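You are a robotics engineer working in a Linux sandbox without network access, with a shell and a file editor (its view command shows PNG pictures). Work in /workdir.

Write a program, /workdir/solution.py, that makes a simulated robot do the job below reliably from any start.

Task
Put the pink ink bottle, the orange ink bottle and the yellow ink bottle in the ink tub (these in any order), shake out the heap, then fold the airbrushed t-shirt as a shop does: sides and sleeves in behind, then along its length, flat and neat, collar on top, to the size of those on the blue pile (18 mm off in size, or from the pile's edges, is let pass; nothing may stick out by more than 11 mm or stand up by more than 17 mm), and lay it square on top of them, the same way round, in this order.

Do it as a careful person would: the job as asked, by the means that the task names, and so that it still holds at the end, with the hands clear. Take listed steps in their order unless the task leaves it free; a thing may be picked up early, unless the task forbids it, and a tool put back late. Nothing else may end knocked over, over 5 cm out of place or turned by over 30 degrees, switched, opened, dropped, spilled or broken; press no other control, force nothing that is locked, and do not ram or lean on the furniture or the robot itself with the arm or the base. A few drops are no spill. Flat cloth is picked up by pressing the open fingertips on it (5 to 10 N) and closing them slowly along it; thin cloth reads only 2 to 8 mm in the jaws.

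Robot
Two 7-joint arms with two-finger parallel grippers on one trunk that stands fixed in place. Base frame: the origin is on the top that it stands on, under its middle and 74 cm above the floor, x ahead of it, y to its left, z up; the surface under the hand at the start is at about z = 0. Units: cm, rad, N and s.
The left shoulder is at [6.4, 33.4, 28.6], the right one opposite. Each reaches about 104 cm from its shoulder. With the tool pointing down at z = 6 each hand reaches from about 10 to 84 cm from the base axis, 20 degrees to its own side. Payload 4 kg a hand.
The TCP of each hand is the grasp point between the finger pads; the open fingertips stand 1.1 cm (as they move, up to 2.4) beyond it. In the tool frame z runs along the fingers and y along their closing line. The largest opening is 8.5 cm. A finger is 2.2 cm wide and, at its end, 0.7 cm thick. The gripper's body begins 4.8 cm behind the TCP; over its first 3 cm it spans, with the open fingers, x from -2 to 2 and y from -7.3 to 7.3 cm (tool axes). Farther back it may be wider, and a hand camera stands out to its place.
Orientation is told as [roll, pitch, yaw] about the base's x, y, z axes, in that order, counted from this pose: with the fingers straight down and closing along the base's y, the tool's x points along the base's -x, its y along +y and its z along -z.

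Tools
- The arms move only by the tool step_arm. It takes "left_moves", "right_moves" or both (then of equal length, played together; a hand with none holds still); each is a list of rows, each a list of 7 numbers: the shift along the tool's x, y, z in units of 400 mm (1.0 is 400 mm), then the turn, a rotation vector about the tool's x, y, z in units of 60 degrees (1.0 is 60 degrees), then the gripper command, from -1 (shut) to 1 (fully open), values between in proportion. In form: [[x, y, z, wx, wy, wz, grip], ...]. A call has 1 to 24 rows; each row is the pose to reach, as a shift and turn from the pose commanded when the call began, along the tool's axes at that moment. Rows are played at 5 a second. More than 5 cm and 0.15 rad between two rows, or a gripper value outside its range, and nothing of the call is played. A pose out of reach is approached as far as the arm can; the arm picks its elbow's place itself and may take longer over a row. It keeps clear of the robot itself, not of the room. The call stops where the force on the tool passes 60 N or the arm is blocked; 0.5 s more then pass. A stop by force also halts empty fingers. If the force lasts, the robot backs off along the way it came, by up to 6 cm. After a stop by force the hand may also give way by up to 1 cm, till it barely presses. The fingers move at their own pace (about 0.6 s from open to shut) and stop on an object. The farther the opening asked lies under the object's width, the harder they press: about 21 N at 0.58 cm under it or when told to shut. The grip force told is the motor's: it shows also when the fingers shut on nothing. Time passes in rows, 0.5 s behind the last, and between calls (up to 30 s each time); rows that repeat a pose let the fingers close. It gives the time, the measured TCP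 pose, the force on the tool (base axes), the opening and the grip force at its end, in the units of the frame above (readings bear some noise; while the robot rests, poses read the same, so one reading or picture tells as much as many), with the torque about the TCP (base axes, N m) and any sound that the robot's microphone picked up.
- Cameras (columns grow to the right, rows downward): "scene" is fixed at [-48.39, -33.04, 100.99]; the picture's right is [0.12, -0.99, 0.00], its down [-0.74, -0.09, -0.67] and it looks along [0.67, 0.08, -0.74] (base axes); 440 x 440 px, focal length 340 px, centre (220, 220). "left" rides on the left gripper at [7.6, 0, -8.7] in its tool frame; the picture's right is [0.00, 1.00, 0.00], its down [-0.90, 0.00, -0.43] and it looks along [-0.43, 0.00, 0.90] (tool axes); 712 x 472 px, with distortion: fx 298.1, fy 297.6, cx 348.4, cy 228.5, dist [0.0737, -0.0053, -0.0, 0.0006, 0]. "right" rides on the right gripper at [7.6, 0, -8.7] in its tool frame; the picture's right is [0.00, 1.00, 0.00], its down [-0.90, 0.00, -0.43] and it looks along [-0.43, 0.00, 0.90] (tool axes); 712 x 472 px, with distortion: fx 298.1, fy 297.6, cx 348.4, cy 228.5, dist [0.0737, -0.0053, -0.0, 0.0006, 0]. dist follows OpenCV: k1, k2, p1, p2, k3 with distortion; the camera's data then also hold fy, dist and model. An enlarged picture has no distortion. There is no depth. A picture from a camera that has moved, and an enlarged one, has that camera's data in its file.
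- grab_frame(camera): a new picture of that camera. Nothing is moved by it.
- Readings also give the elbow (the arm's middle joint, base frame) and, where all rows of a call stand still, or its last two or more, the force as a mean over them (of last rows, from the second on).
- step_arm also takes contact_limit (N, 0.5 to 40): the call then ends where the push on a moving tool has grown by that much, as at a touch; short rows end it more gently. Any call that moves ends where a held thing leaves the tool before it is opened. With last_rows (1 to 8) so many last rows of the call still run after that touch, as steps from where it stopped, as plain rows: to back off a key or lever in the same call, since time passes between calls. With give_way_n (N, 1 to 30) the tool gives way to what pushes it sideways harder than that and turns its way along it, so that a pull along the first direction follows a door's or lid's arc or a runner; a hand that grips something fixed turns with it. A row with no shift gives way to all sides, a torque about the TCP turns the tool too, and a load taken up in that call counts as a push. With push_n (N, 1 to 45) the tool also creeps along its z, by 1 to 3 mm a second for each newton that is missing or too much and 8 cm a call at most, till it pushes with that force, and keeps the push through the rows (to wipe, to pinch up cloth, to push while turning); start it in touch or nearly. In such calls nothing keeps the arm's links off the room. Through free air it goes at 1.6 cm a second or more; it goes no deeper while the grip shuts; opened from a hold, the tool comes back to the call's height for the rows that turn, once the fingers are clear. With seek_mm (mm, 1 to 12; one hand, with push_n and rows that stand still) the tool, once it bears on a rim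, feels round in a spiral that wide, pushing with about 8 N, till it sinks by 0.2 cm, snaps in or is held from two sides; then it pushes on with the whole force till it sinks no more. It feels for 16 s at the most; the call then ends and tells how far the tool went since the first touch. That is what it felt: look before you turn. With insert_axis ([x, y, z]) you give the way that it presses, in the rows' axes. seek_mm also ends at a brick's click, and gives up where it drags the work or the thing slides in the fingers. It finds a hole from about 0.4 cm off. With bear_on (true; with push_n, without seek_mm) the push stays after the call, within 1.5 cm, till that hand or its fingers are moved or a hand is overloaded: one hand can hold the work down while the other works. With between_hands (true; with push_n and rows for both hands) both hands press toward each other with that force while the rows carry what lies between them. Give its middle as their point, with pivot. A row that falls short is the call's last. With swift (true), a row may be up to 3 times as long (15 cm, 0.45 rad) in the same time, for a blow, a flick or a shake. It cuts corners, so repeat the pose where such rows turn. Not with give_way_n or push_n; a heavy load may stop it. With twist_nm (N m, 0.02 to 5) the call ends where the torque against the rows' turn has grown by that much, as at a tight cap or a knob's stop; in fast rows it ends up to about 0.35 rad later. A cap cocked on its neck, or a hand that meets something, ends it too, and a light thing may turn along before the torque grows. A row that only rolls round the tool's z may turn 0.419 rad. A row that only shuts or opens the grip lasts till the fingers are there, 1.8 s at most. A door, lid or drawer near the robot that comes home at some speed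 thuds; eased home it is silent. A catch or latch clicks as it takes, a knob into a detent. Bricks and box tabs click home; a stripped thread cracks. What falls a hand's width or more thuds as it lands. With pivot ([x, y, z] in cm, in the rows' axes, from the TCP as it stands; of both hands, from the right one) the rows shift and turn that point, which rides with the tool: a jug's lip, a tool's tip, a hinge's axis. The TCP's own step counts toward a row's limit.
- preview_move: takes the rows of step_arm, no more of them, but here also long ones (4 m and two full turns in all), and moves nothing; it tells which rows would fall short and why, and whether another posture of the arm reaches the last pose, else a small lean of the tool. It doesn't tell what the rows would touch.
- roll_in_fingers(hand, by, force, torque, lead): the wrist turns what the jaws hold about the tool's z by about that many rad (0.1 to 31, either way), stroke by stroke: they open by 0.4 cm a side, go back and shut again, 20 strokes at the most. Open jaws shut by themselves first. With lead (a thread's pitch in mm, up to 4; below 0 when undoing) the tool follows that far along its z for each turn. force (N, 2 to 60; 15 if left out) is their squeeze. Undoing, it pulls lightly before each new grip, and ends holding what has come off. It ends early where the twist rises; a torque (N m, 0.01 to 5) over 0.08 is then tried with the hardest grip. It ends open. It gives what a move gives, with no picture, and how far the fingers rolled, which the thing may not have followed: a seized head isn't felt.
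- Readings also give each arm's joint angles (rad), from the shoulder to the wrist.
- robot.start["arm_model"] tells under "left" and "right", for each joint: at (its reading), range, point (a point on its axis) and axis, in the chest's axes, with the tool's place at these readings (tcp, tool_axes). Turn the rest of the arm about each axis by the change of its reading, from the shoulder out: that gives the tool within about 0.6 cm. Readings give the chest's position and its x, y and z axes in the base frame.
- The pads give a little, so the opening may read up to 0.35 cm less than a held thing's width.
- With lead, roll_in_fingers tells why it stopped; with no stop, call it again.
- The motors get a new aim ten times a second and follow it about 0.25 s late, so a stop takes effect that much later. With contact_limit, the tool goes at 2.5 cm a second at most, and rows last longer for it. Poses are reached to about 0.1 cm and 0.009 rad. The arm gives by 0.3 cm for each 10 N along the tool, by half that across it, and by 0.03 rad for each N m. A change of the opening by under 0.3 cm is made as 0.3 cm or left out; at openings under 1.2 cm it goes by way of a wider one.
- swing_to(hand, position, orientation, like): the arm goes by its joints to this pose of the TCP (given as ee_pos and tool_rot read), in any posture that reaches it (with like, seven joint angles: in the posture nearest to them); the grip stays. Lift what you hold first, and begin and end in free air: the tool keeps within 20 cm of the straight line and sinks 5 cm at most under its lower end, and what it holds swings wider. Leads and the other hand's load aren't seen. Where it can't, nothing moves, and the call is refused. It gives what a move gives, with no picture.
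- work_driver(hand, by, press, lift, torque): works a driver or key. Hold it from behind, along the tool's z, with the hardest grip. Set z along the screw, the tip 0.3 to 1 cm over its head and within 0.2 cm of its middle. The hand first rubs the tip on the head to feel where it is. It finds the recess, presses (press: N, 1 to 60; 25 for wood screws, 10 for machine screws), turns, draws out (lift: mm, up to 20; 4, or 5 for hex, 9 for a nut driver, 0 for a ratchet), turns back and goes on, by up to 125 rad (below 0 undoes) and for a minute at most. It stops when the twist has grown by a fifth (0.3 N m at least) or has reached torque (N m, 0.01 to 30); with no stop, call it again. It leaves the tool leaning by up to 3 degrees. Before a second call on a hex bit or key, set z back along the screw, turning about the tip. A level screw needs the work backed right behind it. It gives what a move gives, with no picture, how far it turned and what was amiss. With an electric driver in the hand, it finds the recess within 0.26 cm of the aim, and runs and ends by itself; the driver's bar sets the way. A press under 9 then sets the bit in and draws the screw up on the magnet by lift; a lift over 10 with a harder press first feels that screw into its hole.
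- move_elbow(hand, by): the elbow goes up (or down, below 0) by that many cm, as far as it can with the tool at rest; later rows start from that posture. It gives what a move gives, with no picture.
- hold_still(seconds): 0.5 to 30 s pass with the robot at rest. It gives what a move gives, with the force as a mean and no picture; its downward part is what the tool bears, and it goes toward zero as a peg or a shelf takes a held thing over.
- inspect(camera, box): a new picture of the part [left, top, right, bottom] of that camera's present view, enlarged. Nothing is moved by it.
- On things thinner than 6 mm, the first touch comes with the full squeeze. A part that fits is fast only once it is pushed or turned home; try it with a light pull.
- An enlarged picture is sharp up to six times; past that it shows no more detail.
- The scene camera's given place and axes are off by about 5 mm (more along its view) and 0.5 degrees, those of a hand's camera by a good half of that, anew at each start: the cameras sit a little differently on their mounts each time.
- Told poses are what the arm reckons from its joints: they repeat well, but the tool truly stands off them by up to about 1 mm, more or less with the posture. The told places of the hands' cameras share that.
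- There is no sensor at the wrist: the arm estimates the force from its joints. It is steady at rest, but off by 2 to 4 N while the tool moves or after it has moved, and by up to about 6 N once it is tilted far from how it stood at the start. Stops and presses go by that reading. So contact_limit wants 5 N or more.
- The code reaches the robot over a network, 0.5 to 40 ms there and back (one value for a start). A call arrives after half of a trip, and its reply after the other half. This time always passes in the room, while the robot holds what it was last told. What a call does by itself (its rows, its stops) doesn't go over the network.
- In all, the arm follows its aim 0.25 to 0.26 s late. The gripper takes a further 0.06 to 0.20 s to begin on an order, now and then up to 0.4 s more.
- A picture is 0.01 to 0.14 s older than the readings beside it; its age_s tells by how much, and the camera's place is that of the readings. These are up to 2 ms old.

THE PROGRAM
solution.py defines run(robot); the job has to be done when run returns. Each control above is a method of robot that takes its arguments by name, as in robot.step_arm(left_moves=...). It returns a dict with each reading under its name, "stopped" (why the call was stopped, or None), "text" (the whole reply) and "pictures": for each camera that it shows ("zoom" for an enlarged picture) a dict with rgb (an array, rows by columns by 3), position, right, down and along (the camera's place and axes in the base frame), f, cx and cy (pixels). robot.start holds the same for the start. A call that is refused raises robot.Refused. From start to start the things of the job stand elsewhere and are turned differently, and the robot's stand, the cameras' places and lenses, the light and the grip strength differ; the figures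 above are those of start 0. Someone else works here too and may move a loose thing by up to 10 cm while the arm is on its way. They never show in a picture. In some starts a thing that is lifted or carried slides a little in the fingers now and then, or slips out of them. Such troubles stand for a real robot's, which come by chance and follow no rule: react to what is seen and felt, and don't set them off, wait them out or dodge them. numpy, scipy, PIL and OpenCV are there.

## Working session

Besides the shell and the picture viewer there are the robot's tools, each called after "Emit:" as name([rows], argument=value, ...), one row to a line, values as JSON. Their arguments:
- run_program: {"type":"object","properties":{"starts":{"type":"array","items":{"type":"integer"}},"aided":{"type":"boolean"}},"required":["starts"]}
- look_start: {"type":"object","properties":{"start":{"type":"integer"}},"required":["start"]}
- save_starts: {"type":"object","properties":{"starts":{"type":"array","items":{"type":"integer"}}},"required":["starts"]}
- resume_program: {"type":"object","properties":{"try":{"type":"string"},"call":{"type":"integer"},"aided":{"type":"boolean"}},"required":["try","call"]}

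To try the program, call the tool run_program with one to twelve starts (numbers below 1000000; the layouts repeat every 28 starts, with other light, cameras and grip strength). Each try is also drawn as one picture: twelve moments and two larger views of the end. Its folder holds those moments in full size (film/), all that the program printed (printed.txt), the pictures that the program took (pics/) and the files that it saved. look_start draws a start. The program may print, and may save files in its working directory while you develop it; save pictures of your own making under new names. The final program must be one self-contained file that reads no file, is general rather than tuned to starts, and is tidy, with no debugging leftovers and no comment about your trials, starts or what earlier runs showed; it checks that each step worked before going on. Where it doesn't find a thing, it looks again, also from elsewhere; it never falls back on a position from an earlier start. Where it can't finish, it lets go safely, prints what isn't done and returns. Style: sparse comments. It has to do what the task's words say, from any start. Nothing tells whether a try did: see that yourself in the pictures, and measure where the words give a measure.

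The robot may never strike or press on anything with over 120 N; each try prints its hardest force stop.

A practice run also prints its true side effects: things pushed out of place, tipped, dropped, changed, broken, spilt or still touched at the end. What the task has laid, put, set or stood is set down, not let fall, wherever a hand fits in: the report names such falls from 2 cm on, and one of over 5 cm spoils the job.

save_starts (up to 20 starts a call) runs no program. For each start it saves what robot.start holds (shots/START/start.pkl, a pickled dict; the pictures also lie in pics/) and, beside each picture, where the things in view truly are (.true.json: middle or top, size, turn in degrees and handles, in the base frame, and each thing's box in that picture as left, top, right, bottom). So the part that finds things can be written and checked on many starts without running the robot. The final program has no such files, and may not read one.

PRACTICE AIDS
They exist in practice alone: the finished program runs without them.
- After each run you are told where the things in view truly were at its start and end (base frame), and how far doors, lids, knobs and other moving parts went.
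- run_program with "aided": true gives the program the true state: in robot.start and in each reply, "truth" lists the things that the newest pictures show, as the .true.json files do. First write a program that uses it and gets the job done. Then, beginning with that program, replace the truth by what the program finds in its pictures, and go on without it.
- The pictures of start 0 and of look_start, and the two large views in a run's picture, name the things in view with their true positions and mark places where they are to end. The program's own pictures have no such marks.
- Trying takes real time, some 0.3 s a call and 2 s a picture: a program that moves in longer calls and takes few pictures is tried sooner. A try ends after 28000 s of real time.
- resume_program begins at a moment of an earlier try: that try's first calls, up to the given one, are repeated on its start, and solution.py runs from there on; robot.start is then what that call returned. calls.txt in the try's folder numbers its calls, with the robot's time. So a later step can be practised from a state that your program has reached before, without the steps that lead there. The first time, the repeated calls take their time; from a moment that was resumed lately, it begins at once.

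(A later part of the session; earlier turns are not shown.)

```bash
cd /workdir; cat src/p6*.py
```

```text
# ---------------------------------------------------------------- planning what the hands do with cloth

class Reach:
    """Rasters of the free part of the bench, and of how easily each hand gets to a place or pinches there."""
    HEIGHTS, CLOSINGS = (3., 30., 55., 72.), 12

    def __init__(self, room):
        self.room, self.grid = room, Grid(room.bench.corners(), 18, 3.)
        self.ease, self.pinch_ease, self.fine = {}, {}, Grid(room.bench.corners(), 18, 1.)
        posts = [room.things[name].distance(self.fine.xy) for name in (*HANDS, 'mast')]
        self.space = np.minimum(room.free(self.fine.xy, ignore=('pile',)), np.min(posts, 0) - 2)
        self.kept_free = room.things['pile']
        self.headroom = np.min(posts + [room.wall_gap(self.fine.xy)], 0) - 2
        spots = to_world(room.bench.frame, product(*(np.arange(-half, half, 2.) for half in room.bench.size / 2)))
        self.spots = spots[room.free(spots, ignore=('pile',)) > 1]
        self.frames = np.concatenate([at_height(self.spots, room.bench.frame[2] + turn) for turn in np.arange(36) * np.pi / 18])
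        near = room.bench.distance(self.grid.xy) < 18
        for hand in HANDS:
            az = azimuth(hand, self.grid.xy[near])
            for z in self.HEIGHTS:
                leans = np.arange(-.3, .76, .15) if z < 10 else np.arange(0, 1.6, .25)
                options = state(self.grid.xy[near], z, az, leans[:, None, None] * heading(az), 4.)
                ease = np.minimum(room.margin(hand, options, ignore=('pile',)), 8.) - (z < 10) * 7 * np.abs(leans)[:, None]
                self.ease[hand, z] = np.full(near.shape, -30.)
                self.ease[hand, z][near] = ease.max(0)
            self.pinch_ease[hand] = self.rate_pinches(hand)

    def rate_pinches(self, hand):
        near = (self.room.bench.distance(self.grid.xy) < 4) & (self.ease[hand, 3.] > -8)
        xy, table = self.grid.xy[near], np.full((self.CLOSINGS, *near.shape), -30.)
        az, leans = azimuth(hand, xy), np.array([-.7, -.45, -.22, 0, .22, .45, .7])[:, None]
        for k in range(2 * self.CLOSINGS):
            yaw = az + wrap(k * np.pi / self.CLOSINGS + np.pi / 2 - az)
            lean = leans[..., None] * heading(yaw)
            margin = self.room.margin(hand, state(xy - 2.2 * lean, 2.5, yaw, lean, 4.5), ignore=('pile',))
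            score = np.minimum(margin, 6) - 7 * np.abs(leans) - .3 * np.abs(yaw - az)
            table[k % self.CLOSINGS][near] = np.maximum(table[k % self.CLOSINGS][near], score.max(0))
        table = np.max([table, np.roll(table, 1, 0) - 1, np.roll(table, -1, 0) - 1], 0)
        return np.concatenate([table, table[:1]])

    def free(self, xy, give=0.):
        """The room for cloth to lie here; it may overlap other things by the give, but has to keep off the tub."""
        space = np.minimum(self.fine.sample(self.space, xy, -20.), self.kept_free.distance(xy))
        return np.minimum(space + give, 2 * self.room.things['tub'].distance(xy) - 4)

    def tall(self, xy, overhang):
        """The room for cloth to hang here, which may be that far beyond the bench."""
        return np.minimum(self.fine.sample(self.headroom, xy, -20.), overhang - self.room.bench.distance(xy))

    def of(self, hand, xy, z=3.):
        level = min(self.HEIGHTS, key=lambda height: abs(height - z))
        return self.grid.sample(self.ease[hand, level], xy, -30.)

    def of_pinch(self, hand, xy, closing):
        index = [closing % np.pi * self.CLOSINGS / np.pi, *((xy - self.grid.origin) / self.grid.cell).T]
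        return ndimage.map_coordinates(self.pinch_ease[hand], index, order=1, cval=-30.)

    def of_pair(self, frames, points, closing=None, ends=None, hands=HANDS):
        """For each frame, the ease of pinching two of its points, the first with one of these hands, and of taking them on."""
        options = []
        for first in hands:
            ease = []
            for pair, direction in [(points, closing)] + ([] if ends is None else [(ends, None)]):
                spots = dict(zip((first, OTHER[first]), (to_world(frames, point) for point in pair)))
                ease.append(uncrossed(spots['left'], spots['right']) + 3)
                ease += [self.of(hand, xy) if direction is None else self.of_pinch(hand, xy, frames[:, 2] + direction)
                         for hand, xy in spots.items()]
            options.append(np.min(ease, 0))
        return np.max(options, 0)


def uncrossed(left, right):
    """Positive where the hands can stand at these two points without the arms crossing."""
    left, right = np.asarray(left)[..., :2], np.asarray(right)[..., :2]
    gaps = []
    for hand, own, foreign in (('left', left, right), ('right', right, left)):
        arm = own - SHOULDER[hand][:2]
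        t = np.clip(((foreign - SHOULDER[hand][:2]) * arm).sum(-1) / (1e-6 + (arm ** 2).sum(-1)), 0, 1)
        side = (unit(perp(arm)) * (foreign - own)).sum(-1) * (1 if hand == 'right' else -1)
        gaps.append(norm(SHOULDER[hand][:2] + t[..., None] * arm - foreign) * np.where((side < 0) & (t < 1), -1, 1))
    return np.minimum(*gaps) - 12


def pinches(room, hand, xy, closing, slack, opening, step, ignore):
    """For each way round, the best states that put both fingertips on the point, closing about along a direction.

    The finger that lies ahead in that direction stands higher by the step."""
    found = []
    for flip in (0., np.pi):
        turn, lean = product(np.linspace(-slack, slack, 5), np.arange(-.75, .76, .075)).T
        az = azimuth(hand, xy)
        yaw = az + wrap(closing + np.pi / 2 + flip - az) + turn
        leans = lean[:, None] * heading(yaw) + step / opening * heading(closing + turn)
        tip = tip_length(opening)
        options = state(xy - tip * np.sinc(lean / np.pi)[:, None] * leans,
                        step / 2 * (1 + 1.4 / opening) + tip * np.cos(norm(leans)) + .9 * np.abs(np.sin(lean)), yaw, leans, opening)
        margin = np.minimum(room.margin(hand, options, ignore=ignore), room.margin(hand, changed(options, (0, 0, 9))))
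        score = np.minimum(margin, 6) + 3 * np.minimum(margin - 1, 0) - 7 * np.abs(lean) - 2.5 * np.abs(turn) - .5 * np.abs(yaw - az)
        best = [i for i in np.argsort(-score)[:45] if margin[i] > 0]
        if best:
            found.append((score[best], options[best]))
    return found


def grips(room, points, closings, slack, opening, hands=HANDS, step=0., ignore=()):
    """Ways to pinch one point or two, the first with one of these hands: (score, {hand: state}), in the points' order."""
    def ways(hand, i):
        return pinches(room, hand, points[i], closings[i], slack, opening, step, ignore)

    if len(points) == 1:
        return [(scores[0], {hand: states[0]}) for hand in hands for scores, states in ways(hand, 0)]
    found = []
    for first in hands:
        if uncrossed(*(points if first == 'left' else points[::-1])) > -6:
            for (one, a), (two, b) in itertools.product(ways(first, 0), ways(OTHER[first], 1)):
                gap = arm_gap(posture(first, a)[1][:, None], posture(OTHER[first], b)[1])
                score = .5 * np.minimum(one[:, None], two) + .25 * (one[:, None] + two) + np.minimum(gap - 3, 0) - 99 * (gap < 0)
                i, j = np.unravel_index(score.argmax(), score.shape)
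                if gap[i, j] > 0:
                    found.append((score[i, j], {first: a[i], OTHER[first]: b[j]}))
    return found


def with_leans(room, keys, fixed, wishes=None):
    """The hands' keys with leans that keep them clear of the room and of each other."""
    hands = sorted(keys, key=lambda hand: -norm(keys[hand][-1][:2] - SHOULDER[hand][:2]))
    other = None
    for hand in (hands + hands[:1])[:2 * len(hands) - 1]:
        keys[hand] = fit_leans(room, hand, keys[hand], fixed, other, wish=wishes[hand] if wishes else 0.)[0]
        other = posture(hand, keys[hand])[1]
    return keys


def middle(states):
    return np.mean([tips_of(s) for s in states.values()], 0)


def spread_to(states, span):
    """Two hands' states, moved along the line between them to that distance."""
    centre = middle(states)
    return {hand: changed(s, centre + span / 2 * unit(s[:2] - centre) - s[:2]) for hand, s in states.items()}


def drawing(drop, run):
    """The way (rows x, z) of a hold that draws its cloth down flat behind it, and ends at x = 0."""
    back = np.minimum(run, [run, .74 * drop + 2, .44 * drop + 2, .14 * drop + 2, 1.5, 0.])
    return np.column_stack([-back, [drop + 1.5, .8 * drop + 1, .5 * drop + 1, .15 * drop + 2, 3.4, 3.]])


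def turn_between(starts, ends):
    """How far two hands turn about each other from their starts to their ends, without crossing."""
    return (wrap(angle(ends['left'] - ends['right']) - np.pi / 2)
            - wrap(angle(starts['left'][:2] - starts['right'][:2]) - np.pi / 2))


class Lay:
    """Lifting held cloth, carrying it and letting it down along a way (rows x, z) in a frame.

    drop is how far the cloth hangs down, turn how far the hold is turned while carried (None: as suits the arm).
    The fingers end tilted backward by the tilt, and go on by the stroke after letting go."""

    def __init__(self, starts, frame, turn, drop, way, tilt=0., stroke=0.):
        self.starts, self.frame, self.turn, self.drop, self.way = starts, frame, turn, drop, way
        self.tilt, self.stroke = tilt, stroke
        self.carry, self.rows, self.score = None, None, -np.inf

    def carry_keys(self, room, bulge):
        """The keys up to where the cloth hangs ready, and the hanging cloth's gap from the robot and the bench's edge."""
        here, ready = middle(self.starts), to_world(self.frame, [self.way[0, 0], 0.])
        halfway = (here + ready) / 2
        via = halfway + bulge * unit(halfway - np.mean([SHOULDER[hand][:2] for hand in self.starts], 0))
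        t = np.array([0, 0, 0, .1, .32, .55, .78, 1])[:, None]
        path, keys = (1 - t) ** 2 * here + 2 * t * (1 - t) * via + t * t * ready, {}
        for hand, start in self.starts.items():
            keys[hand] = k = np.repeat(changed(start, opening=0.)[None], len(t), 0)
            if self.turn is None:
                k[:, :2] += path - here
                k[:, 3] = azimuth(hand, path) + (1 - .7 * t[:, 0]) * (start[3] - azimuth(hand, start))
            else:
                k[:, :2] += to_world(at_height(path, t[:, 0] * self.turn), tips_of(start) - here) - tips_of(start)
                k[:, 3] += t[:, 0] * self.turn
        ends = [k[2:, :2] for k in keys.values()]
        sheet = np.linspace(ends[0], ends[-1], 7)
        sheet = np.linspace(sheet[:, :-1], sheet[:, 1:], 3)
        below = [thing.height for thing in room.things.values() if thing.height < 12 and thing.distance(sheet).min() < 12]
        height = min(max(self.drop + 2.5 + 1.3 * max(below, default=0.), self.way[0, 1] + 1), 76.)
        for k in keys.values():
            k[1:, 2] = np.maximum(k[0, 2], [k[0, 2] + 6, .5 * height, .92 * height] + [height] * 4)
        tall = min(room.things[name].distance(sheet).min() for name in (*HANDS, 'mast'))
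        return keys, min(tall - 6, room.wall_gap(sheet).min() - 4, 3 - room.bench.distance(sheet).max(), 0) - .4 * len(below)

    def descent_keys(self, room, ready):
        """The keys down to where the hands let go, and one more for the end of the stroke."""
        way = np.vstack([self.way, self.way[-1] + [self.stroke + 1, .3]])
        path, keys = to_world(self.frame, way * [1, 0]), {}
        for hand, s in ready.items():
            keys[hand] = k = np.repeat(s[None], len(path) + 1, 0)
            k[1:, :3] = at_height(path + s[:2] - middle(ready), way[:, 1])
            if self.turn is None:
                k[:, 3] += azimuth(hand, k) - azimuth(hand, s)
        tilt = -self.tilt * np.minimum(np.linspace(0, 1.15, len(path) + 1), 1)[:, None] * heading(self.frame[2])
        return with_leans(room, keys, (0,), {hand: tilt + self.pitch(hand, k) for hand, k in keys.items()})

    def pitch(self, hand, keys):
        """The leans that keep a folded edge level in the jaws: those about the closing line that it was taken with."""
        start = self.starts.get(hand)
        return 0. if start is None or not self.tilt else start[4:6] @ heading(start[3]) * heading(keys[..., 3])

    def rate_descent(self, rig, keys):
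        margin = rig.margin(subdivide(keys), alone=len(keys) == 1).min()
        askew = max(norm(k[-2, 4:6] + self.tilt * heading(self.frame[2]) - self.pitch(hand, k[-2])) for hand, k in keys.items())
        return 1.5 * min(margin - 2, 0) - 3 * askew if margin > -.3 else -np.inf

    def work_out(self, rig, span=None):
        """Finds the best way, and scores it: 0 if nothing is tight."""
        room, best = rig.room, -np.inf
        for bulge in (0, 16, 32, -16):
            keys, clear = self.carry_keys(room, bulge)
            if clear < -9 or clear - .01 * abs(bulge) < best:
                continue
            keys = with_leans(room, keys, (0, 1), {hand: self.pitch(hand, k) for hand, k in keys.items()})
            margin = rig.margin(subdivide(keys), alone=len(keys) == 1).min()
            score = clear - .01 * abs(bulge) + 1.5 * min(margin - 2, 0)
            if margin > -.3 and score > best:
                self.carry, best = keys, score
        if self.carry is not None:
            ready = {hand: k[-1] for hand, k in self.carry.items()}
            keys = self.descent_keys(room, spread_to(ready, span) if span else ready)
            best += self.rate_descent(rig, keys)
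            self.rows = subdivide({hand: np.vstack([self.carry[hand], keys[hand]]) for hand in keys})
        return best


def places(reach, footprint, frames=None):
    """The frames where a footprint (rows x, y, give) fits on the bench, and how well."""
    frames = reach.frames if frames is None else frames
    space = np.full(len(frames), 4.)
    for x, y, give in footprint[np.argsort(-norm(footprint[:, :2]))]:
        space = np.minimum(space, reach.free(to_world(frames, [x, y]), give))
        frames, space = frames[space > -2.5], space[space > -2.5]
    return frames, space + 2 * np.minimum(space - 1, 0)


def distinct(frames, score, count, apart=5.):
    """The indices of the best frames that are not alike."""
    score, found = score.copy(), []
    while len(found) < count and len(score) and score.max() > -40:
        found.append(score.argmax())
        best = frames[found[-1]]
        score[(norm(frames[:, :2] - best[:2]) < apart) & (np.abs(wrap(frames[:, 2] - best[2])) < apart / 25)] = -np.inf
    return found


def lay_places(reach, orders, drop, footprint, later, span, side, stroke, neat):
    """Yields the hands, the run, the frames, the hands' ends and the scores of the lays that the rasters allow.

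    The footprint is given in the lay's frame with the first of the hands at +y; side -1 is its mirror image.
    later(frames, side) tells how easy the next step is from there. A short run crumples the cloth's far end."""
    for run, cost in ((drop + 3, 0.), (.76 * drop, 14. if neat else 3.5)):
        tracks = product(np.arange(-.6 * drop, stroke + 1, 5.), [-span / 2 - 1, span / 2 + 1], [30.])
        frames, base = places(reach, np.maximum(np.vstack([footprint * [1, side, 1], tracks]), [-run, -99, 0]))
        if not len(frames):
            continue
        ease, back = later(frames, side), heading(frames[:, 2])
        base = base - cost + np.minimum(ease, 5) - 5 + np.minimum(ease - 1, 0)
        for hands in orders:
            ends = {hand: to_world(frames, [0, sign * side * span / 2]) for hand, sign in zip(hands, (1, -1))}
            ease = [reach.of(hand, xy - share * run * back, z) for hand, xy in ends.items()
                    for share, z in ((0, 3), (.55, .5 * drop), (1, drop + 6))]
            ease += [*reach.tall(np.linspace(ends[hands[0]], ends[hands[-1]], 9) - run * back, 11. if span else 3.)]
            if len(hands) == 2:
                ease += [uncrossed(ends['left'] - s * back, ends['right'] - s * back) for s in (0, run)]
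            ease = np.min(ease, 0)
            yield hands, run, frames, ends, base + np.minimum(ease, 5) + 2 * np.minimum(ease - 2, 0)


def plan_lay(rig, reach, holds, drop, footprint, later, span=0., sides=(1,), stroke=0., neat=False):
    """Chooses a hold, a place for the cloth and the way there."""
    options, orders = [], sorted({tuple(starts) for _, starts in holds})
    if not holds:
        raise Failed('the shirt is out of reach')
    for side in sides:
        for hands, run, frames, ends, base in lay_places(reach, orders, drop, footprint, later, span, side, stroke, neat):
            for hold_score, starts in (hold for hold in holds if tuple(hold[1]) == hands):
                score = base + hold_score - .025 * norm(frames[:, :2] - run * heading(frames[:, 2]) - middle(starts))
                if span:
                    turn = turn_between(starts, ends)
                    roll = np.max([np.abs(starts[hand][3] + turn - azimuth(hand, ends[hand])) for hand in hands], 0)
                    score -= .7 * np.abs(turn) + 25 * np.maximum(roll - 2.4, 0)
                options += [(score[i], Lay(starts, frames[i], turn[i] if span else None, drop, drawing(drop, run), stroke=stroke))
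                            for i in distinct(frames, score, 6)]
    best = None
    for score, lay in sorted(options, key=lambda option: -option[0])[:24]:
        if score < (best.score + 1 if best else -40):
            break
        lay.score = score + lay.work_out(rig, span)
        if lay.score > (best.score if best else -40):
            best = lay
    if best is None:
        raise Failed('no place to lay the shirt')
    return best


def riding(s, frames):
    """The states of a hand that keeps its place on a thing which moves through these frames."""
    turns = frames[:, 2] - frames[0, 2]
    keys = np.repeat(s[..., None, :], len(frames), -2)
    keys[..., :2] = to_world(frames, to_local(frames[0], keys))
    keys[..., 3] += turns
    keys[..., 4:6] = to_world(at_height(0 * frames[:, :2], turns), keys[..., 4:6])
    return keys


def plan_slide(room, frames, spots, z, ignore=()):
    """The score and the keys of hands that press on these spots of a thing and take it through the frames."""
    def ways(hand, spot):
        xy = to_world(frames[0], spot)
        yaw, lean = product(azimuth(hand, xy) + np.arange(-2.4, 2.5, .3), np.arange(-.6, .61, .15)).T
        leans, tip = lean[:, None] * heading(yaw), tip_length(8.)
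        keys = riding(state(xy - tip * leans, z + tip * np.cos(lean) + .9 * np.abs(np.sin(lean)), yaw, leans, 8.), frames)
        margin = room.margin(hand, keys, ignore=ignore).min(1)
        score = np.minimum(margin, 5) - 99 * (margin < 0) - 6 * np.abs(lean) - .3 * np.abs(keys[..., 3] - azimuth(hand, keys)).max(1)
        return [(score[i], keys[i]) for i in np.argsort(-score)[:6]]

    options = []
    for hands in (HANDS, HANDS[::-1]):
        for choice in itertools.product(*map(ways, hands, spots)):
            keys = {hand: k for hand, (_, k) in zip(hands, choice)}
            gap = arm_gap(*(posture(hand, k)[1] for hand, k in keys.items())).min() if len(keys) == 2 else 9.
            options.append((min(score for score, _ in choice) + min(gap - 3, 0) - 99 * (gap < 0), keys))
    return max(options, key=lambda option: option[0])


class Routes:
    """The ways on which hands that press on some spots of a flat thing can slide it to a goal: (frame, score)."""
    LINK = 3.8

    def __init__(self, reach, frames, fit, spots, goals):
        self.room, self.spots = reach.room, spots
        ease = np.concatenate([reach.of_pair(frames, spots, hands=[hand]) if len(spots) == 2 else reach.of(hand, frames)
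                               for hand in HANDS])
        fit, layers = np.tile(fit, 2), np.repeat([0, 1], len(frames))
        usable = (ease > 0) & (fit > -3.5)
        self.frames, self.layers = np.tile(frames, (2, 1))[usable], layers[usable]
        toll = (1 + np.maximum(3 - fit, 0) + .7 * np.maximum(5 - ease, 0))[usable]
        points, count = self.embedded(self.frames, self.layers), len(self.frames)
        self.tree = spatial.cKDTree(points)
        i, j = self.tree.query_pairs(self.LINK, output_type='ndarray').T
        links = [(i, j, .006 * norm(points[i] - points[j]) * (toll[i] + toll[j]) + .8 * (self.layers[i] != self.layers[j]))]
        for (goal, score), layer in itertools.product(goals, (0, 1)):
            distance, node = self.tree.query(self.embedded(goal, layer))
            if distance < 1:
                links.append(([count], [node], [max(6 - score, .01)]))
        i, j, weight = map(np.concatenate, zip(*links))
        graph = sparse.csr_matrix((weight, (i, j)), (count + 1, count + 1))
        self.cost, self.following = dijkstra(graph, False, count, True)

    def embedded(self, frames, layers):
        return np.concatenate([at_height(frames, layers * (self.LINK - .05)), 14 * heading(frames[..., 2])], -1)

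    def entry(self, frames, count=1):
        """For each frame, the score of the best route from there, and its first node."""
        distance, nodes = np.concatenate([self.tree.query(self.embedded(frames, layer), np.arange(count) + 1, distance_upper_bound=14)
                                          for layer in (0, 1)], -1)
        nodes = nodes.astype(int)
        score = np.maximum(5 - self.cost[nodes] - .25 * distance, -30.)
        return score.max(-1), np.take_along_axis(nodes, score.argmax(-1)[..., None], -1)[..., 0]

    def leg(self, frame):
        """The keys of the next slide from a frame."""
        score, node = self.entry(frame, 200)
        if score <= -30:
            raise Failed('the shirt cannot be slid anywhere')
        nodes = [node]
        while self.following[nodes[-1]] < len(self.frames) and self.layers[self.following[nodes[-1]]] == self.layers[node]:
            nodes.append(self.following[nodes[-1]])
        way = np.vstack([frame, self.frames[nodes]])
        way[:, 2] = np.unwrap(way[:, 2])
        for _ in range(8):
            way[1:-1] = (way[:-2] + 2 * way[1:-1] + way[2:]) / 4
        options = []
        for share in (1., .75, .5, .3):
            part = way[:max(2, round(share * len(way)))]
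            part = part[np.unique(np.linspace(0, len(part) - 1, 10).round().astype(int))]
            score, keys = plan_slide(self.room, part, self.spots, 1.2)
            options.append((score + 8 * share, keys))
        score, keys = max(options, key=lambda option: option[0])
        if score < -20:
            raise Failed('the shirt cannot be slid on')
        return keys
```

```bash
cd /workdir; sed -n 1,300p src/p8*.py
```

```text
# ---------------------------------------------------------------- folding

LENGTH = HALF_SHIRT[:, 0].max()
STROKE = 3.
PACKET_HEIGHT = 2.9
FOLD_HOLD = 6.5  # this far from the middle, a pinch at the packet's fold also bears the side flaps
CREASE_FRAME, CREASE_DROP = lay_frame(*fold_line(1)), 38.
CREASE_FOOTPRINT = footprint_of(CREASE_FRAME, 0.)


class Folder(Shaker):
    """Folds the open shirt face down into a packet, and turns that over onto the pile."""

    def __init__(self, rig):
        super().__init__(rig)
        self.pile_hand = max(HANDS, key=lambda hand: self.reach.of(hand, self.room.things['pile'].corners()).min())
        self.home = self.reach.kept_free = self.see_pile()
        self.width = self.home.size[1] - .9
        self.plan_ahead()

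    def fold_and_stack(self):
        """Does the shirt's part of the job, starting again from the shaking if a fold goes wrong."""
        self.look(self.heap.xy + 17 * heading(np.arange(8) * np.pi / 4), 2.)
        history = []
        for tries in range(5, -1, -1):
            try:
                strip = self.fold_sides(self.shake_out(history))
                return self.stack(self.fold_length(strip), tries > 1)
            except Failed as trouble:
                print('Starting the fold again:', trouble)
                self.look(self.free_hands())
                history = ['mishap'] if self.shirt.area > .55 * PATTERN.area else []
        raise GiveUp('the shirt could not be folded')

    def plan_ahead(self):
        """Chooses where the pile is to stand for the last lay, by how well everything before that can be done."""
        plans, rates = [], [-np.inf]
        for score, *work in self.work_places()[:5]:
            rates.append(min(self.work_back(*work), 5))
            plans.append((score + rates[-1], work))
            note('work place', plans[-1][0], score, work[0].frame, work[1])
            if rates[-1] > 3 or rates[-1] > -8 and abs(rates[-1] - rates[-2]) < .5:
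                break
        score, best = max(plans, key=lambda plan: plan[0], default=(-99, None))
        if score < -40:
            raise GiveUp('there is no room to fold the shirt and lay it on the pile')
        if best != work:
            self.work_back(*best)

    def work_back(self, work, hand_order):
        """Finds the routes for the packet and the strip, and rates the first folds; returns the score of the best."""
        self.work, self.hand_order = work, hand_order
        packet, strip = (Block([0, 0, 0], [length, self.width], 3.) for length in (LENGTH / 2, LENGTH))
        self.packet_routes = self.routes(packet, [[0, 0]], self.rate_packet_places, self.plan_onto_pile)
        self.strip_routes = self.routes(strip, [[-16, 0], [16, 0]], self.rate_strip_places, self.plan_length_fold)
        return self.rate_first_folds() + 2 * min(4 - self.packet_routes.cost[:-1].min(), 0)

    def routes(self, block, spots, rate, plan):
        frames, fit = places(self.reach, at_height(block.rim(), 0.))
        ease = rate(frames) + np.minimum(fit - 2, 0)
        plans = {i: best_of(plan, [(block.at(frames[i]), False)]) for i in distinct(frames, ease, 24, 11.)}
        goals = [(frames[i], min(plan[0], ease[i] + 3)) for i, plan in plans.items() if plan]
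        note('goals', [(goal.round(1).tolist(), float(round(score, 1))) for goal, score in goals])
        return Routes(self.reach, frames, fit, spots, goals)

    def bring(self, block, routes, plan):
        """Slides the folded shirt until the next step is easy; returns it and the plan for that step."""
        for moves in range(7):
            here = best_of(plan, [[block]])
            note('bring', plan.__name__, block.frame, here and here[0], routes.entry(block.frame, 200)[0])
            if here and here[0] > min(1., routes.entry(block.frame, 200)[0] - 1) - moves:
                return block, here[1:]
            note('tick')
            try:
                keys = routes.leg(block.frame)
                note('leg', {hand: k[-1] for hand, k in keys.items()}, {hand: k[0] for hand, k in keys.items()})
                self.slide(keys, 7.5, self.check_unmoved)
                frame = self.slid_to(block.frame, keys)
            except Missed:
                frame = block.frame
            except Failed:
                if here:
                    return block, here[1:]
                raise
            block = self.see_folded(frame, LENGTH if block.size[0] > .7 * LENGTH else LENGTH / 2)
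        raise Failed('the shirt could not be slid into reach')

    # ---- the sides

    def rate_creased(self, frames, side):
        """How well the other side could be folded in, and the rest done, after a lay by a fold line to these frames."""
        shirts = shifted(frames, to_local(CREASE_FRAME, [0, -1.5]) * [1, side], -side * CREASE_FRAME[2])
        ease = self.reach.of_pair(shirts, np.array([[1.8, -16], [35.7, -25]]) * [1, side], np.pi / 2,
                                  np.array([[1.8, -4], [35.7, 6]]) * [1, side])
        return np.minimum(ease, self.strip_routes.entry(shifted(shirts, [LENGTH / 2, 0]))[0] + 4)

    def rate_first_folds(self):
        """Notes the ease of the best first fold for each hand at the hem and each side, and the good ones' places."""
        scores, good = {(hand, side): -40. for hand in HANDS for side in (1, -1)}, []
        for side in (1, -1):
            for hands, _, frames, _, score in lay_places(self.reach, (HANDS, HANDS[::-1]), CREASE_DROP, CREASE_FOOTPRINT,
                                               self.rate_creased, 41.6, side, 1.5, True):
                scores[hands[0], side] = max(scores[hands[0], side], score.max())
                good.append(at_height(frames[score.argmax()], score.max()))
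        note('first folds', {k: round(v, 1) for k, v in scores.items()})
        best = max(scores.values())
        self.prospects = {key: 6 + .6 * (score - best) for key, score in scores.items()}
        self.good_places = [xy for *xy, score in good if score > best - 5]
        return best

    def plan_crease(self, holds, side):
        """A lay by the two ends of a fold line, to where the other side can be folded in."""
        span = norm(np.subtract(*holds[0][1].values())[:2]) if holds else 0.
        return plan_lay(self.rig, self.reach, holds, CREASE_DROP, CREASE_FOOTPRINT, self.rate_creased, span, (side,), 1.5, True)

    def plan_first_fold(self, side, least):
        match = self.match
        if not (match.score > 88 and match.print_seen > 12 and self.shirt.area > .8 * PATTERN.area and match.flat_side(side)):
            raise Failed('the shirt is not open yet')
        along, line = heading(match.frame[2]), to_world(match.frame, fold_line(side))
        points = [self.edge(line[0] + 5 * along, -along) + 2 * along, self.edge(line[1] - 5 * along, along) - 2.4 * along]
        hands = [hand for hand in HANDS if self.prospects[hand, -side] > least]
        lay = self.plan_crease(grips(self.room, points, [match.frame[2] + np.pi / 2] * 2, .2, 4., hands), -side)
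        return lay.score + 8 * match.near(SLEEVE_TIP * [1, side], 9), lay

    def shake_out(self, history):
        """Opens the shirt till it can be folded; returns the plan for the first fold."""
        held = []
        for count in range(24):
            plan = history and best_of(self.plan_first_fold, [(side, min(0, 14 - 2 * count)) for side in (1, -1)])
            if plan:
                return plan[1]
            note('tick')
            try:
                held = self.open_further(held, history)
            except Failed as trouble:
                print('Looking at the shirt again:', trouble)
                self.look(self.free_hands())
                held = held if isinstance(trouble, Missed) else []
                history += [] if isinstance(trouble, Missed) else ['mishap']
        raise GiveUp('the shirt could not be shaken out')

    def edge(self, start, direction):
        point = self.shirt.edge(start, direction, 20)
        if point is None:
            raise Failed('the shirt is out of shape')
        return point

    def edge_line(self, frame, side, length):
        """The straight line y = a x + b, in the frame, along the shirt's long edge on that side."""
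        edge = [self.shirt.edge(to_world(frame, [x, 0.]), side * perp(heading(frame[2])), 20) for x in np.arange(3, length - 5, 1.)]
        edge = [point for point in edge if point is not None]
        if len(edge) < 8:
            raise Failed('the shirt is out of shape')
        return np.polyfit(*to_local(frame, edge).T, 1)

    def edge_holds(self, edges, inward, opening, slack=.25, thick=0., hands=HANDS):
        """Holds with one finger on the bench beside each of these edge points, and the other on the cloth."""
        points = [edge + (opening / 2 - .7) * inward for edge in edges]
        return grips(self.room, points, [angle(inward)] * 2, slack, opening, hands, thick)

    def lay_creased(self, lay, **how):
        """Hangs the shirt from a fold line and lays it face down, that side and sleeve on its back."""
        note('crease lay', lay.score, lay.frame, lay.way[0], lay.starts)
        self.take(lay, **how)
        self.lay_down(lay, shake=True)
        self.look_behind(lay, CREASE_FOOTPRINT)

    def creased_side(self):
        """The side that has been folded in, the line along its crease, and whether the rest lies flat."""
        match = self.match
        if match.score < 68 or match.print_seen > 12:
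            raise Failed('the first fold went wrong')
        side = min((1, -1), key=lambda side: match.near([16, 17.4 * side], 8))
        slope, offset = self.edge_line(match.frame, side, LENGTH)
        off = side * (offset + slope * np.array([2., 44.])) - self.width / 2
        note('crease', side, off, match.flat_side(-side), match.near([48, 0], 7), match.near([0, 0], 9), match.stray)
        if np.abs(off).max() > 2.6:
            raise Failed('the first fold is crooked')
        flat = match.flat_side(-side) and match.near([48, 0], 7) > .55 and match.near([0, 0], 9) > .6 and match.stray < 10
        return side, np.array([*to_world(match.frame, [0, offset]), match.frame[2] + np.arctan(slope)]), flat

    def lay_again(self, side, crease):
        """Hangs the shirt from the ends of its crease and lays it anew."""
        outward = side * perp(heading(crease[2]))
        edges = [self.edge(to_world(crease, [x, -5 * side]), outward) for x in (2.2, 43.)]
        self.lay_creased(self.plan_crease(self.edge_holds(edges, -outward, 4., thick=.2), side), toward=-outward)

    def plan_turn_over(self, holds, crease, inward, peak, rests):
        """The score, holds and keys that carry an edge over a crease (a point on it, and the way across it)."""
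        options, turns = [], np.linspace(0, np.pi, 7)[1:]
        for score, starts in holds:
            keys = {}
            for (hand, s), rest in zip(starts.items(), rests):
                shut = changed(closed_to(s, 0., inward), (0, 0, 1.3))
                radius = (crease - tips_of(shut)) @ inward
                keys[hand] = k = np.repeat(shut[None], len(turns) + 2, 0)
                k[1:, :2] += np.r_[radius * (1 - np.cos(turns)), 2 * radius + STROKE + 2][:, None] * inward
                k[1:, 2] = tip_length(0.) + rest + np.r_[peak * max(radius, 4.) * np.sin(turns), .3]
            keys = with_leans(self.room, keys, (0,))
            margin = self.rig.margin(subdivide(keys)).min()
            if margin > -.3:
                options.append((score + 2 * min(margin - 2, 0), starts, keys, inward))
        if not options:
            raise Failed('the hands cannot make that fold')
        return max(options, key=lambda option: option[0])

    def turn_over(self, starts, keys, inward):
        note('turn over', starts, {hand: k[-2] for hand, k in keys.items()})
        self.approach(starts)
        self.pinch(starts, inward)
        self.rig.glide(self.rig.script(*starts).to({hand: k[1:-1] for hand, k in keys.items()}, 2.7))
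        self.release(starts, inward, STROKE)

    def plan_side_fold(self, side, crease):
        along, inward = heading(crease[2]), side * perp(heading(crease[2]))
        hem = self.edge(to_world(self.match.frame, [6, -side * 13]), -along)
        tip = self.corner_at(SLEEVE_TIP * [1, -side], 8.)[0]
        edges = [self.edge(point, -inward) for point in (hem + 1.8 * along, tip - 1.3 * along + 5 * inward)]
        return self.plan_turn_over(self.edge_holds(edges, inward, 3.6), crease[:2] - (self.width + .3) * inward, inward, .7, (1.1, 2.3))

    def fold_sides(self, lay):
        """Folds both sides and sleeves in behind; returns the strip."""
        self.lay_creased(lay)
        for tries in range(4, -1, -1):
            side, crease, flat = self.creased_side()
            plan = flat and best_of(self.plan_side_fold, [(side, crease)])
            note('tick')
            try:
                if plan and (plan[0] > -2 or tries < 3):
                    self.turn_over(*plan[1:])
                    return self.see_folded(shifted(crease, [LENGTH / 2, -side * self.width / 2]), LENGTH)
                if tries:
                    self.lay_again(side, crease)
            except Missed as trouble:
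                print('Looking at the shirt again:', trouble)
                self.look(self.free_hands())
        raise Failed('the sides could not be folded in')

    def see_folded(self, frame, length):
        """Finds the strip or the packet that lies about there, as a block that points to its collar."""
        packet = length < .7 * LENGTH
        self.look(to_world(frame, product(np.array([-1, 0, 1]) * (length / 2 + 4), [-14, 14])), 1.5 if packet else .8)
        box = block_round(self.shirt.outline, 0.)
        frame = np.array([*box.xy, frame[2] + wrap(4 * (box.frame[2] - frame[2])) / 4])
        frame = shifted(frame, [-length / 2, 0])
        sides = np.array([self.edge_line(frame, side, length) for side in (1, -1)])
        slope, offset = sides.mean(0)
        frame = shifted(frame, [0, offset], np.arctan(slope))
        local = to_local(frame, self.shirt.outline)
        inner = local[np.abs(local[:, 1]) < 8, 0]
        foot, collar = np.median(inner[inner < length / 2]), np.percentile(inner[inner > length / 2], 85)
        block = Block(shifted(frame, [(foot + collar) / 2, 0]), [collar - foot, (sides[0] - sides[1]) @ [length / 2, 1]], 3.)
        note('measured', self, block, block.frame, block.size, 'taper', (sides[0] - sides[1])[0] * length, 'out', block.distance(self.shirt.outline).max())
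        error = block.size - (self.home.size if packet else [LENGTH, self.width])
        if np.abs(error).max() > 2.4 or block.distance(self.shirt.outline).max() > 1.6:
            raise Failed('the fold is not neat')
        return block

    # ---- the length

    def end_edges(self, block, end, y, seen):
        """The two points of the block's hem (-1) or collar (1) end at that distance from its middle line, +y first."""
        if not seen:
            return to_world(block.frame, product([end * block.size[0] / 2], [y, -y]))
        return [self.edge(to_world(block.frame, [end * (block.size[0] / 2 - 8), side * y]), end * heading(block.frame[2]))
                for side in (1, -1)]

    def rate_strip_places(self, frames):
        ease = self.reach.of_pair(frames, [[-23, 8.5], [-23, -8.5]], 0., [[26, 8.5], [26, -8.5]])
        return np.minimum(ease, self.packet_routes.entry(shifted(frames, [LENGTH / 4, 0]))[0] + 6)

    def plan_length_fold(self, strip, seen=True):
        along, edges = heading(strip.frame[2]), self.end_edges(strip, -1, strip.size[1] / 2 - 2.3, seen)
        crease = to_world(strip.frame, [.1, 0])
        return self.plan_turn_over(self.edge_holds(edges, along, 4., thick=.3), crease, along, .6, (1.6, 1.6))

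    def fold_length(self, strip):
        """Turns the hem over onto the shoulders; returns the packet."""
        for _ in range(4):
            strip, plan = self.bring(strip, self.strip_routes, self.plan_length_fold)
            try:
                self.turn_over(*plan)
                return self.see_folded(shifted(strip.frame, [LENGTH / 4, 0]), LENGTH / 2)
            except Missed as trouble:
                print('Looking at the shirt again:', trouble)
                self.free_hands()
                strip = self.see_folded(strip.frame, LENGTH)
        raise Failed('the shirt could not be folded along its length')

    # ---- onto the pile

    def view_pile(self):
        pile = self.room.things['pile']
        hands = [self.pile_hand] if self.reach.of(OTHER[self.pile_hand], pile.xy) < 3 else HANDS
        return self.rig.look(at_height(to_world(pile.frame, 15 * product([-1, 0, 1], [-1, 0, 1])), pile.height), hands)

    def see_pile(self, height=PILE_HEIGHT):
        for _ in range(4):
```

```bash
cd /workdir; sed -n 301,600p src/p8*.py
```

```text
            old, views = self.room.things['pile'], [self.view_pile()]
            pile, match = find_pile(views, old.xy, height)
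            note('pile', self, pile, match, views)
            if match > .4:
                self.room.things['pile'] = pile
                if norm(pile.xy - old.xy) < 4:
                    return pile
            else:
                self.rig.survey(views, .55)
                found = Room(self.room.bench, self.room.walls)
                find_things(found, views)
                self.room.things['pile'] = found.things.get('pile', old)
        raise GiveUp('the pile is not in sight')

    def stacking_lay(self, starts, pile, turn):
        """The lay that draws a packet, hanging from its fold, over the pile from the collar's end."""
        drop = LENGTH / 2 - 2.5
        way = np.array([[-drop - 4, drop + 3], [-drop - 4, drop + .5], [-.85 * drop - 3, .85 * drop], [-.6 * drop - 2, .6 * drop],
                        [-.3 * drop - 1, .3 * drop + 2], [-2, 4.4], [0, 3.8]]) + [0, pile.height - .2]
        frame = shifted(pile.frame, [3.9 - pile.size[0] / 2, 0], np.pi)
        return Lay(starts, frame, turn, drop + 1, way, .3, STROKE)

    def rate_work_place(self, goal, score):
        pile, options = self.room.things['pile'], []
        if norm(goal.xy - pile.xy) > 0:
            score += .5 * min(self.plan_pile_slide(pile, goal.frame)[0] - 3, 0) + .5 * self.plan_pushes(goal, [*pile.xy, goal.frame[2]], [1.5])[0]
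        lay = self.stacking_lay({}, goal, 0.)
        self.room.things['pile'] = goal
        for hands in (HANDS, HANDS[::-1]):
            ready = {}
            for hand, side in zip(hands, (1, -1)):
                xy = to_world(lay.frame, [lay.way[0, 0], FOLD_HOLD * side])
                yaw = azimuth(hand, xy) + wrap(lay.frame[2] + side * np.pi / 2 - azimuth(hand, xy))
                ready[hand] = state(xy, lay.way[0, 1], yaw, opening=0.)[None]
            ready = {hand: k[0] for hand, k in with_leans(self.room, ready, ()).items()}
            options.append((score + lay.rate_descent(self.rig, lay.descent_keys(self.room, ready)), goal, hands))
        self.room.things['pile'] = pile
        return max(options, key=lambda option: option[0])

    def work_places(self):
        """Where the pile could stand for both hands to reach over it: (score, pile, the hands at its -y and +y)."""
        pile = self.room.things['pile']
        frames = np.vstack([pile.frame] + [at_height(self.reach.spots, pile.frame[2] + turn) for turn in (-.3, -.15, 0, .15, .3)])
        distance = norm(frames[:, :2] - pile.xy)
        fit = self.room.free(to_world(frames[:, None], pile.rim()), ignore=('pile',)).min(1)
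        score = np.minimum(fit - 4, 0) - 99 * (fit < 2) - .04 * distance - 3 * np.abs(frames[:, 2] - pile.frame[2]) - 1.5
        score[0] = 0.
        ease = np.minimum(self.reach.of_pair(frames, [[-12, 8], [-12, -8]], None, [[14, 8], [14, -8]]), 5)
        for i in np.flatnonzero(score + ease > -10)[1:]:
            gaps = self.pile_gaps(pile, frames[i])[1]
            score[i] -= 99 * (gaps.min() < min(gaps[0], 1.5))
        plans = [best_of(self.rate_work_place, [(pile.at(frames[i]), score[i])]) for i in [0, *distinct(frames, score + ease, 20, 6.)]]
        return sorted((plan for plan in plans if plan and plan[0] > -40), key=lambda plan: -plan[0])

    def pile_gaps(self, pile, goal):
        """The frames of the pile on its straight way to a goal, and the room round it in each."""
        frames = np.linspace(pile.frame, [*goal[:2], pile.frame[2] + wrap(goal[2] - pile.frame[2])], 7)
        return frames, self.room.free(to_world(frames[:, None], pile.rim()), ignore=('pile',)).min(1)

    def plan_pile_slide(self, pile, goal):
        frames, gaps = self.pile_gaps(pile, goal)
        score, keys = plan_slide(self.room, frames, [[0, 0]], pile.height + .4, ('pile',))
        if gaps.min() < min(gaps[0], 1.5) or score < -20:
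            raise Failed('the pile cannot be slid there')
        return score, keys

    def plan_push(self, pile, shift):
        """The score and the keys of the hand that best pushes the pile that far by the foot of one of its sides."""
        way, gaps = unit(shift), self.pile_gaps(pile, pile.frame + [*shift, 0])[1]
        if gaps.min() < min(gaps[[0, -1]].min(), 1.) - .3 or gaps[-1] < -3:
            return -99., None
        face = pile.xy - way * (np.abs(to_local([0, 0, pile.frame[2]], way)) @ pile.size / 2 + 1)
        tips, tip, options = np.linspace(face - 2.5 * way, face + shift, 6), tip_length(OPEN), []
        flip, tilt = product([0, np.pi], [.12, .25, .4, .55, .7]).T[..., None]
        ignore = [name for name in self.room.things if name.startswith(('pile', 'rag'))]
        for hand in HANDS:
            yaw = azimuth(hand, tips[3]) + wrap(angle(way) + flip - azimuth(hand, tips[3]))
            keys = state(tips - tip * np.sin(tilt)[..., None] * way, .7 + tip * np.cos(tilt) + .9 * np.sin(tilt), yaw, tilt[..., None] * way)
            margin = self.room.margin(hand, np.hstack([keys, changed(keys[:, [0, -1]], (0, 0, 9))]), ignore=ignore).min(1)
            margin = np.minimum(margin, self.room.margin(hand, keys[:, 0], ignore=('pile',)) + 3)
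            score = np.minimum(margin - 3, 0) - 99 * (margin < 0) - 4 * np.abs(tilt[:, 0] - .4)
            options.append((score.max(), {hand: keys[score.argmax()]}))
        return max(options, key=lambda option: option[0])

    def plan_pushes(self, pile, goal, shortfalls):
        """The best way back, or nearly, by pushes along the goal's axes: its score, and its first push's shift and keys."""
        way, axes = -to_local(goal, pile.xy), np.array([heading(goal[2]), perp(heading(goal[2]))])
        shorts = [[0, 0]] + [short * np.array(share) for short in shortfalls for share in ([1, 0], [0, 1], [.7, .7])]
        for short, shares in itertools.product(shorts, (product([1], [1]), product([.7, .4], [1, .5]))):
            parts, options = (way - np.clip(way, np.negative(short), short))[:, None] * axes, []
            for (one, two), (a, b) in itertools.product((parts, parts[::-1]), shares):
                legs = [leg for leg in (a * one, b * two, (1 - a) * one, (1 - b) * two) if norm(leg) > 1.2]
                if not legs:
                    return -2 * norm(short), None, None
                plans = [self.plan_push(pile.at(pile.frame + [*sum(legs[:i], np.zeros(2)), 0]), leg) for i, leg in enumerate(legs)]
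                score = min(score for score, _ in plans) - .5 * len(legs) + .01 * norm(legs[-1]) - 2 * norm(short)
                options.append((score, legs[0], plans[0][1]))
            if max(score for score, _, _ in options) > -40:
                return max(options, key=lambda option: option[0])
        raise Failed('the pile cannot be pushed back')

    def rate_packet_places(self, frames):
        """How well a packet could be taken by its fold from there, to be laid on the pile."""
        ease = self.reach.of_pair(frames, [[-10, 8], [-10, -8]], 0., hands=self.hand_order[:1])
        turn = np.abs(wrap(frames[:, 2] + np.pi - self.work.frame[2]))
        ease = np.min([ease, self.off_lane(frames), 2 * self.reach.free(to_world(frames, [-13.5, 0]))], 0)
        return np.minimum(ease, 5) - 5 * np.maximum(turn - 1.6, 0) - .5 * turn - .02 * norm(frames[:, :2] - self.work.xy)

    def lane(self):
        """The pile's way to the work place."""
        return Lump(np.vstack([self.home.corners(), self.work.corners()]), 0.)

    def off_lane(self, frames):
        return self.lane().distance(to_world(frames[..., None, :], self.home.rim())).min(-1)

    def plan_onto_pile(self, packet, seen=True, pile=None):
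        """A lay by the fold that turns the packet over onto the pile at the work place."""
        if pile is None and self.off_lane(packet.frame) < 1:
            raise Failed('the shirt lies in the way of the pile')
        edges, along = self.end_edges(packet, -1, FOLD_HOLD, seen), heading(packet.frame[2])
        options, old, pile = [], self.room.things['pile'], pile or self.work
        self.room.things['pile'] = pile
        for score, starts in self.edge_holds(edges, along, 5.2, .2, 1., self.hand_order[:1]):
            ends = {hand: to_world(pile.frame, [0, side * FOLD_HOLD]) for hand, side in zip(starts, (-1, 1))}
            lay = self.stacking_lay(starts, pile, turn_between(starts, ends))
            options.append((score + lay.work_out(self.rig), lay))
        self.room.things['pile'] = old
        if not options or max(score for score, _ in options) < -40:
            raise Failed('the shirt cannot be brought to the pile')
        return max(options, key=lambda option: option[0])

    def check_pile_unmoved(self, hand):
        pile = self.room.things['pile']
        view, rim = self.rig.view(hand), at_height(to_world(pile.frame, .6 * pile.rim()), pile.height)
        if (view.sees(rim) & (view.sample(view.bench(), rim) > .5)).any():
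            raise Missed('the pile has been moved')

    def slide_pile(self, goal):
        """Draws the bare pile to a place by its top."""
        pile = self.see_pile()
        for _ in range(5):
            if norm(pile.xy - goal.xy) < 2.5:
                break
            try:
                keys = self.plan_pile_slide(pile, goal.frame)[1]
                self.slide(keys, 12., self.check_pile_unmoved)
                self.room.things['pile'] = pile.at(self.slid_to(pile.frame, keys))
            except Missed as trouble:
                print('Looking at the pile again:', trouble)
            pile = self.see_pile()
        return pile

    def push_pile(self, pile, shift, keys):
        (hand, rows), = keys.items()
        note('push', shift, hand, rows[0])
        self.approach({hand: rows[0]})
        self.clear_way(hand, rows, 0.)
        self.rig.skim(self.rig.script(hand).to({hand: changed(rows[0], (0, 0, 2))}).to(keys, 1.6), ('pile',))
        self.room.things['pile'] = pile.at(pile.frame + [*shift + self.rig.aim[hand][:2] - rows[-1, :2], 0])
        self.rig.play(self.rig.script(hand).by(-2.5 * unit(shift)).by((0, 0, 10)))

    def return_pile(self):
        """Pushes the pile, with the shirt on it, back to where it stood."""
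        goal = np.array([*self.home.xy, self.work.frame[2]])
        for tries in range(9, -1, -1):
            pile = self.see_pile(PILE_HEIGHT + PACKET_HEIGHT)
            if norm(pile.xy - goal[:2]) < (2.2 if tries > 4 else 3.8):
                return
            try:
                _, shift, keys = self.plan_pushes(pile, goal, [1.5, 2.7, 3.9])
                if keys is None:
                    return
                self.push_pile(pile, shift, keys)
            except Failed as trouble:
                print('Looking at the pile again:', trouble)
                self.free_hands()
        raise GiveUp('the pile is not back in its place')

    def lay_on_pile(self, packet, pile):
        """Takes the packet by its fold, through all its layers, and draws it onto the pile."""
        for least in (.62, .62, .45, .12):
            score, lay = self.plan_onto_pile(packet, True, pile)
            note('onto', score, lay.frame, lay.turn, lay.drop, lay.starts)
            try:
                self.take(lay, toward=heading(packet.frame[2]), press=.2, least=least)
                note('pinched', self)
                return self.lay_down(lay)
            except Missed as trouble:
                print('Looking at the shirt again:', trouble)
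                self.free_hands()
                packet = self.see_folded(packet.frame, LENGTH / 2)
        raise Failed('the folded shirt could not be picked up')

    def see_top(self, pile):
        """The shirt on the pile as a block, and whether it lies there neatly, the right way round."""
        self.room.things['pile'] = Block(pile.frame, pile.size, pile.height + PACKET_HEIGHT)
        views = [self.view_pile()]
        top, match = find_pile(views, pile.xy, PILE_HEIGHT + PACKET_HEIGHT)
        self.shirt = Shirt(Room(self.room.bench, self.room.walls), views, pile.xy, top.height - 1.6)
        note('pile', self, top, match, views)
        note('top', to_local(pile.frame, top.xy), wrap(top.frame[2] - pile.frame[2]), top.size - pile.size, top.distance(self.shirt.outline).max())
        return top, match > .4 and abs(wrap(top.frame[2] - pile.frame[2])) < .5 and norm(top.xy - pile.xy) < 7

    def square_up(self, pile):
        """Slides the shirt on the pile, by its worst-placed side, till their edges agree; says whether it lies neatly."""
        spots = np.array([[-7., 0], [7, 0], [0, 5], [0, -5]])
        for tries in range(3, -1, -1):
            top, on_pile = self.see_top(pile)
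            off = norm(top.corners() - top.at(pile.frame).corners()).max()
            if not on_pile or off < 1.3 or not tries:
                break
            moves = to_world(pile.frame, spots) - to_world(top.frame, spots)
            worst = norm(moves).argmax()
            start, move = shifted(top.frame, spots[worst]), np.r_[moves[worst], wrap(pile.frame[2] - top.frame[2])]
            slack = np.r_[unit(moves[worst]), 0.]
            frames = start + np.array([0 * move, move + 1.1 * slack, move + .5 * slack])
            score, keys = plan_slide(self.room, frames, [[0, 0]], top.height - .8, ('pile',))
            if score < -20:
                break
            note('nudge', spots[worst], move)
            self.slide(keys, 7.5, self.check_pile_unmoved)
        return on_pile and off < 2.6 and np.abs(top.size - pile.size - .7).max() < 2 and top.distance(self.shirt.outline).max() < 1.6

    def lift_off(self, pile):
        """Takes the shirt off the pile by a corner, and draws it out on the bench."""
        self.see_top(pile)
        self.room.things['pile'] = pile
        for point, inward, _ in self.shirt.tips() * 2:
            point = point + 3.5 * inward
            holds = grips(self.room, [point], [angle(inward) + np.pi / 2], .8, 4., ignore=('pile',))
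            rise = (0, 0, pile.height * (pile.distance(point) < 2))
            try:
                lay = self.plan_line([(score, {hand: changed(s, rise) for hand, s in starts.items()}) for score, starts in holds])
                self.take(lay, feel=True)
            except Failed:
                continue
            self.lay_down(lay, shake=True)
            return self.look_behind(lay, LINE)
        raise GiveUp('the shirt lies untidily on the pile')

    def clear_pile(self, pile):
        """After a bad lay: takes the shirt off the pile and out of its way, and the pile back."""
        self.reach.kept_free = self.lane()
        self.room.things['pile'] = Block(pile.frame, pile.size, pile.height + PACKET_HEIGHT)
        for _ in range(4):
            try:
                try:
                    self.look(self.free_hands())
                    aside = self.shirt.area > 220
                except Failed:
                    aside = False
                if aside and self.lane().distance(self.shirt.outline).min() > 1:
                    break
                self.line_lay(self.shirt.tips()) if aside else self.lift_off(pile)
            except Failed as trouble:
                print('Looking at the shirt again:', trouble)
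        self.slide_pile(self.home)
        self.reach.kept_free = self.home

    def stack(self, packet, may_redo):
        """Turns the packet over onto the pile; says whether it lies there neatly."""
        if norm(self.see_pile().xy - self.home.xy) > 3:
            self.home = self.reach.kept_free = self.room.things['pile']
            self.plan_ahead()
        packet, _ = self.bring(packet, self.packet_routes, self.plan_onto_pile)
        note('checkpoint staged', packet.frame)
        pile = self.slide_pile(self.work)
        note('checkpoint pile brought', pile.frame, packet.frame, self.home.frame, self.hand_order)
        try:
            self.reach.kept_free = self.lane()
            self.lay_on_pile(packet, pile)
            note('checkpoint laid')
            neat = self.square_up(pile)
            if may_redo and not neat:
                raise Failed('the shirt does not lie neatly on the pile')
        except Failed:
            self.clear_pile(pile)
            raise
        note('checkpoint squared')
        self.return_pile()
        return neat
```

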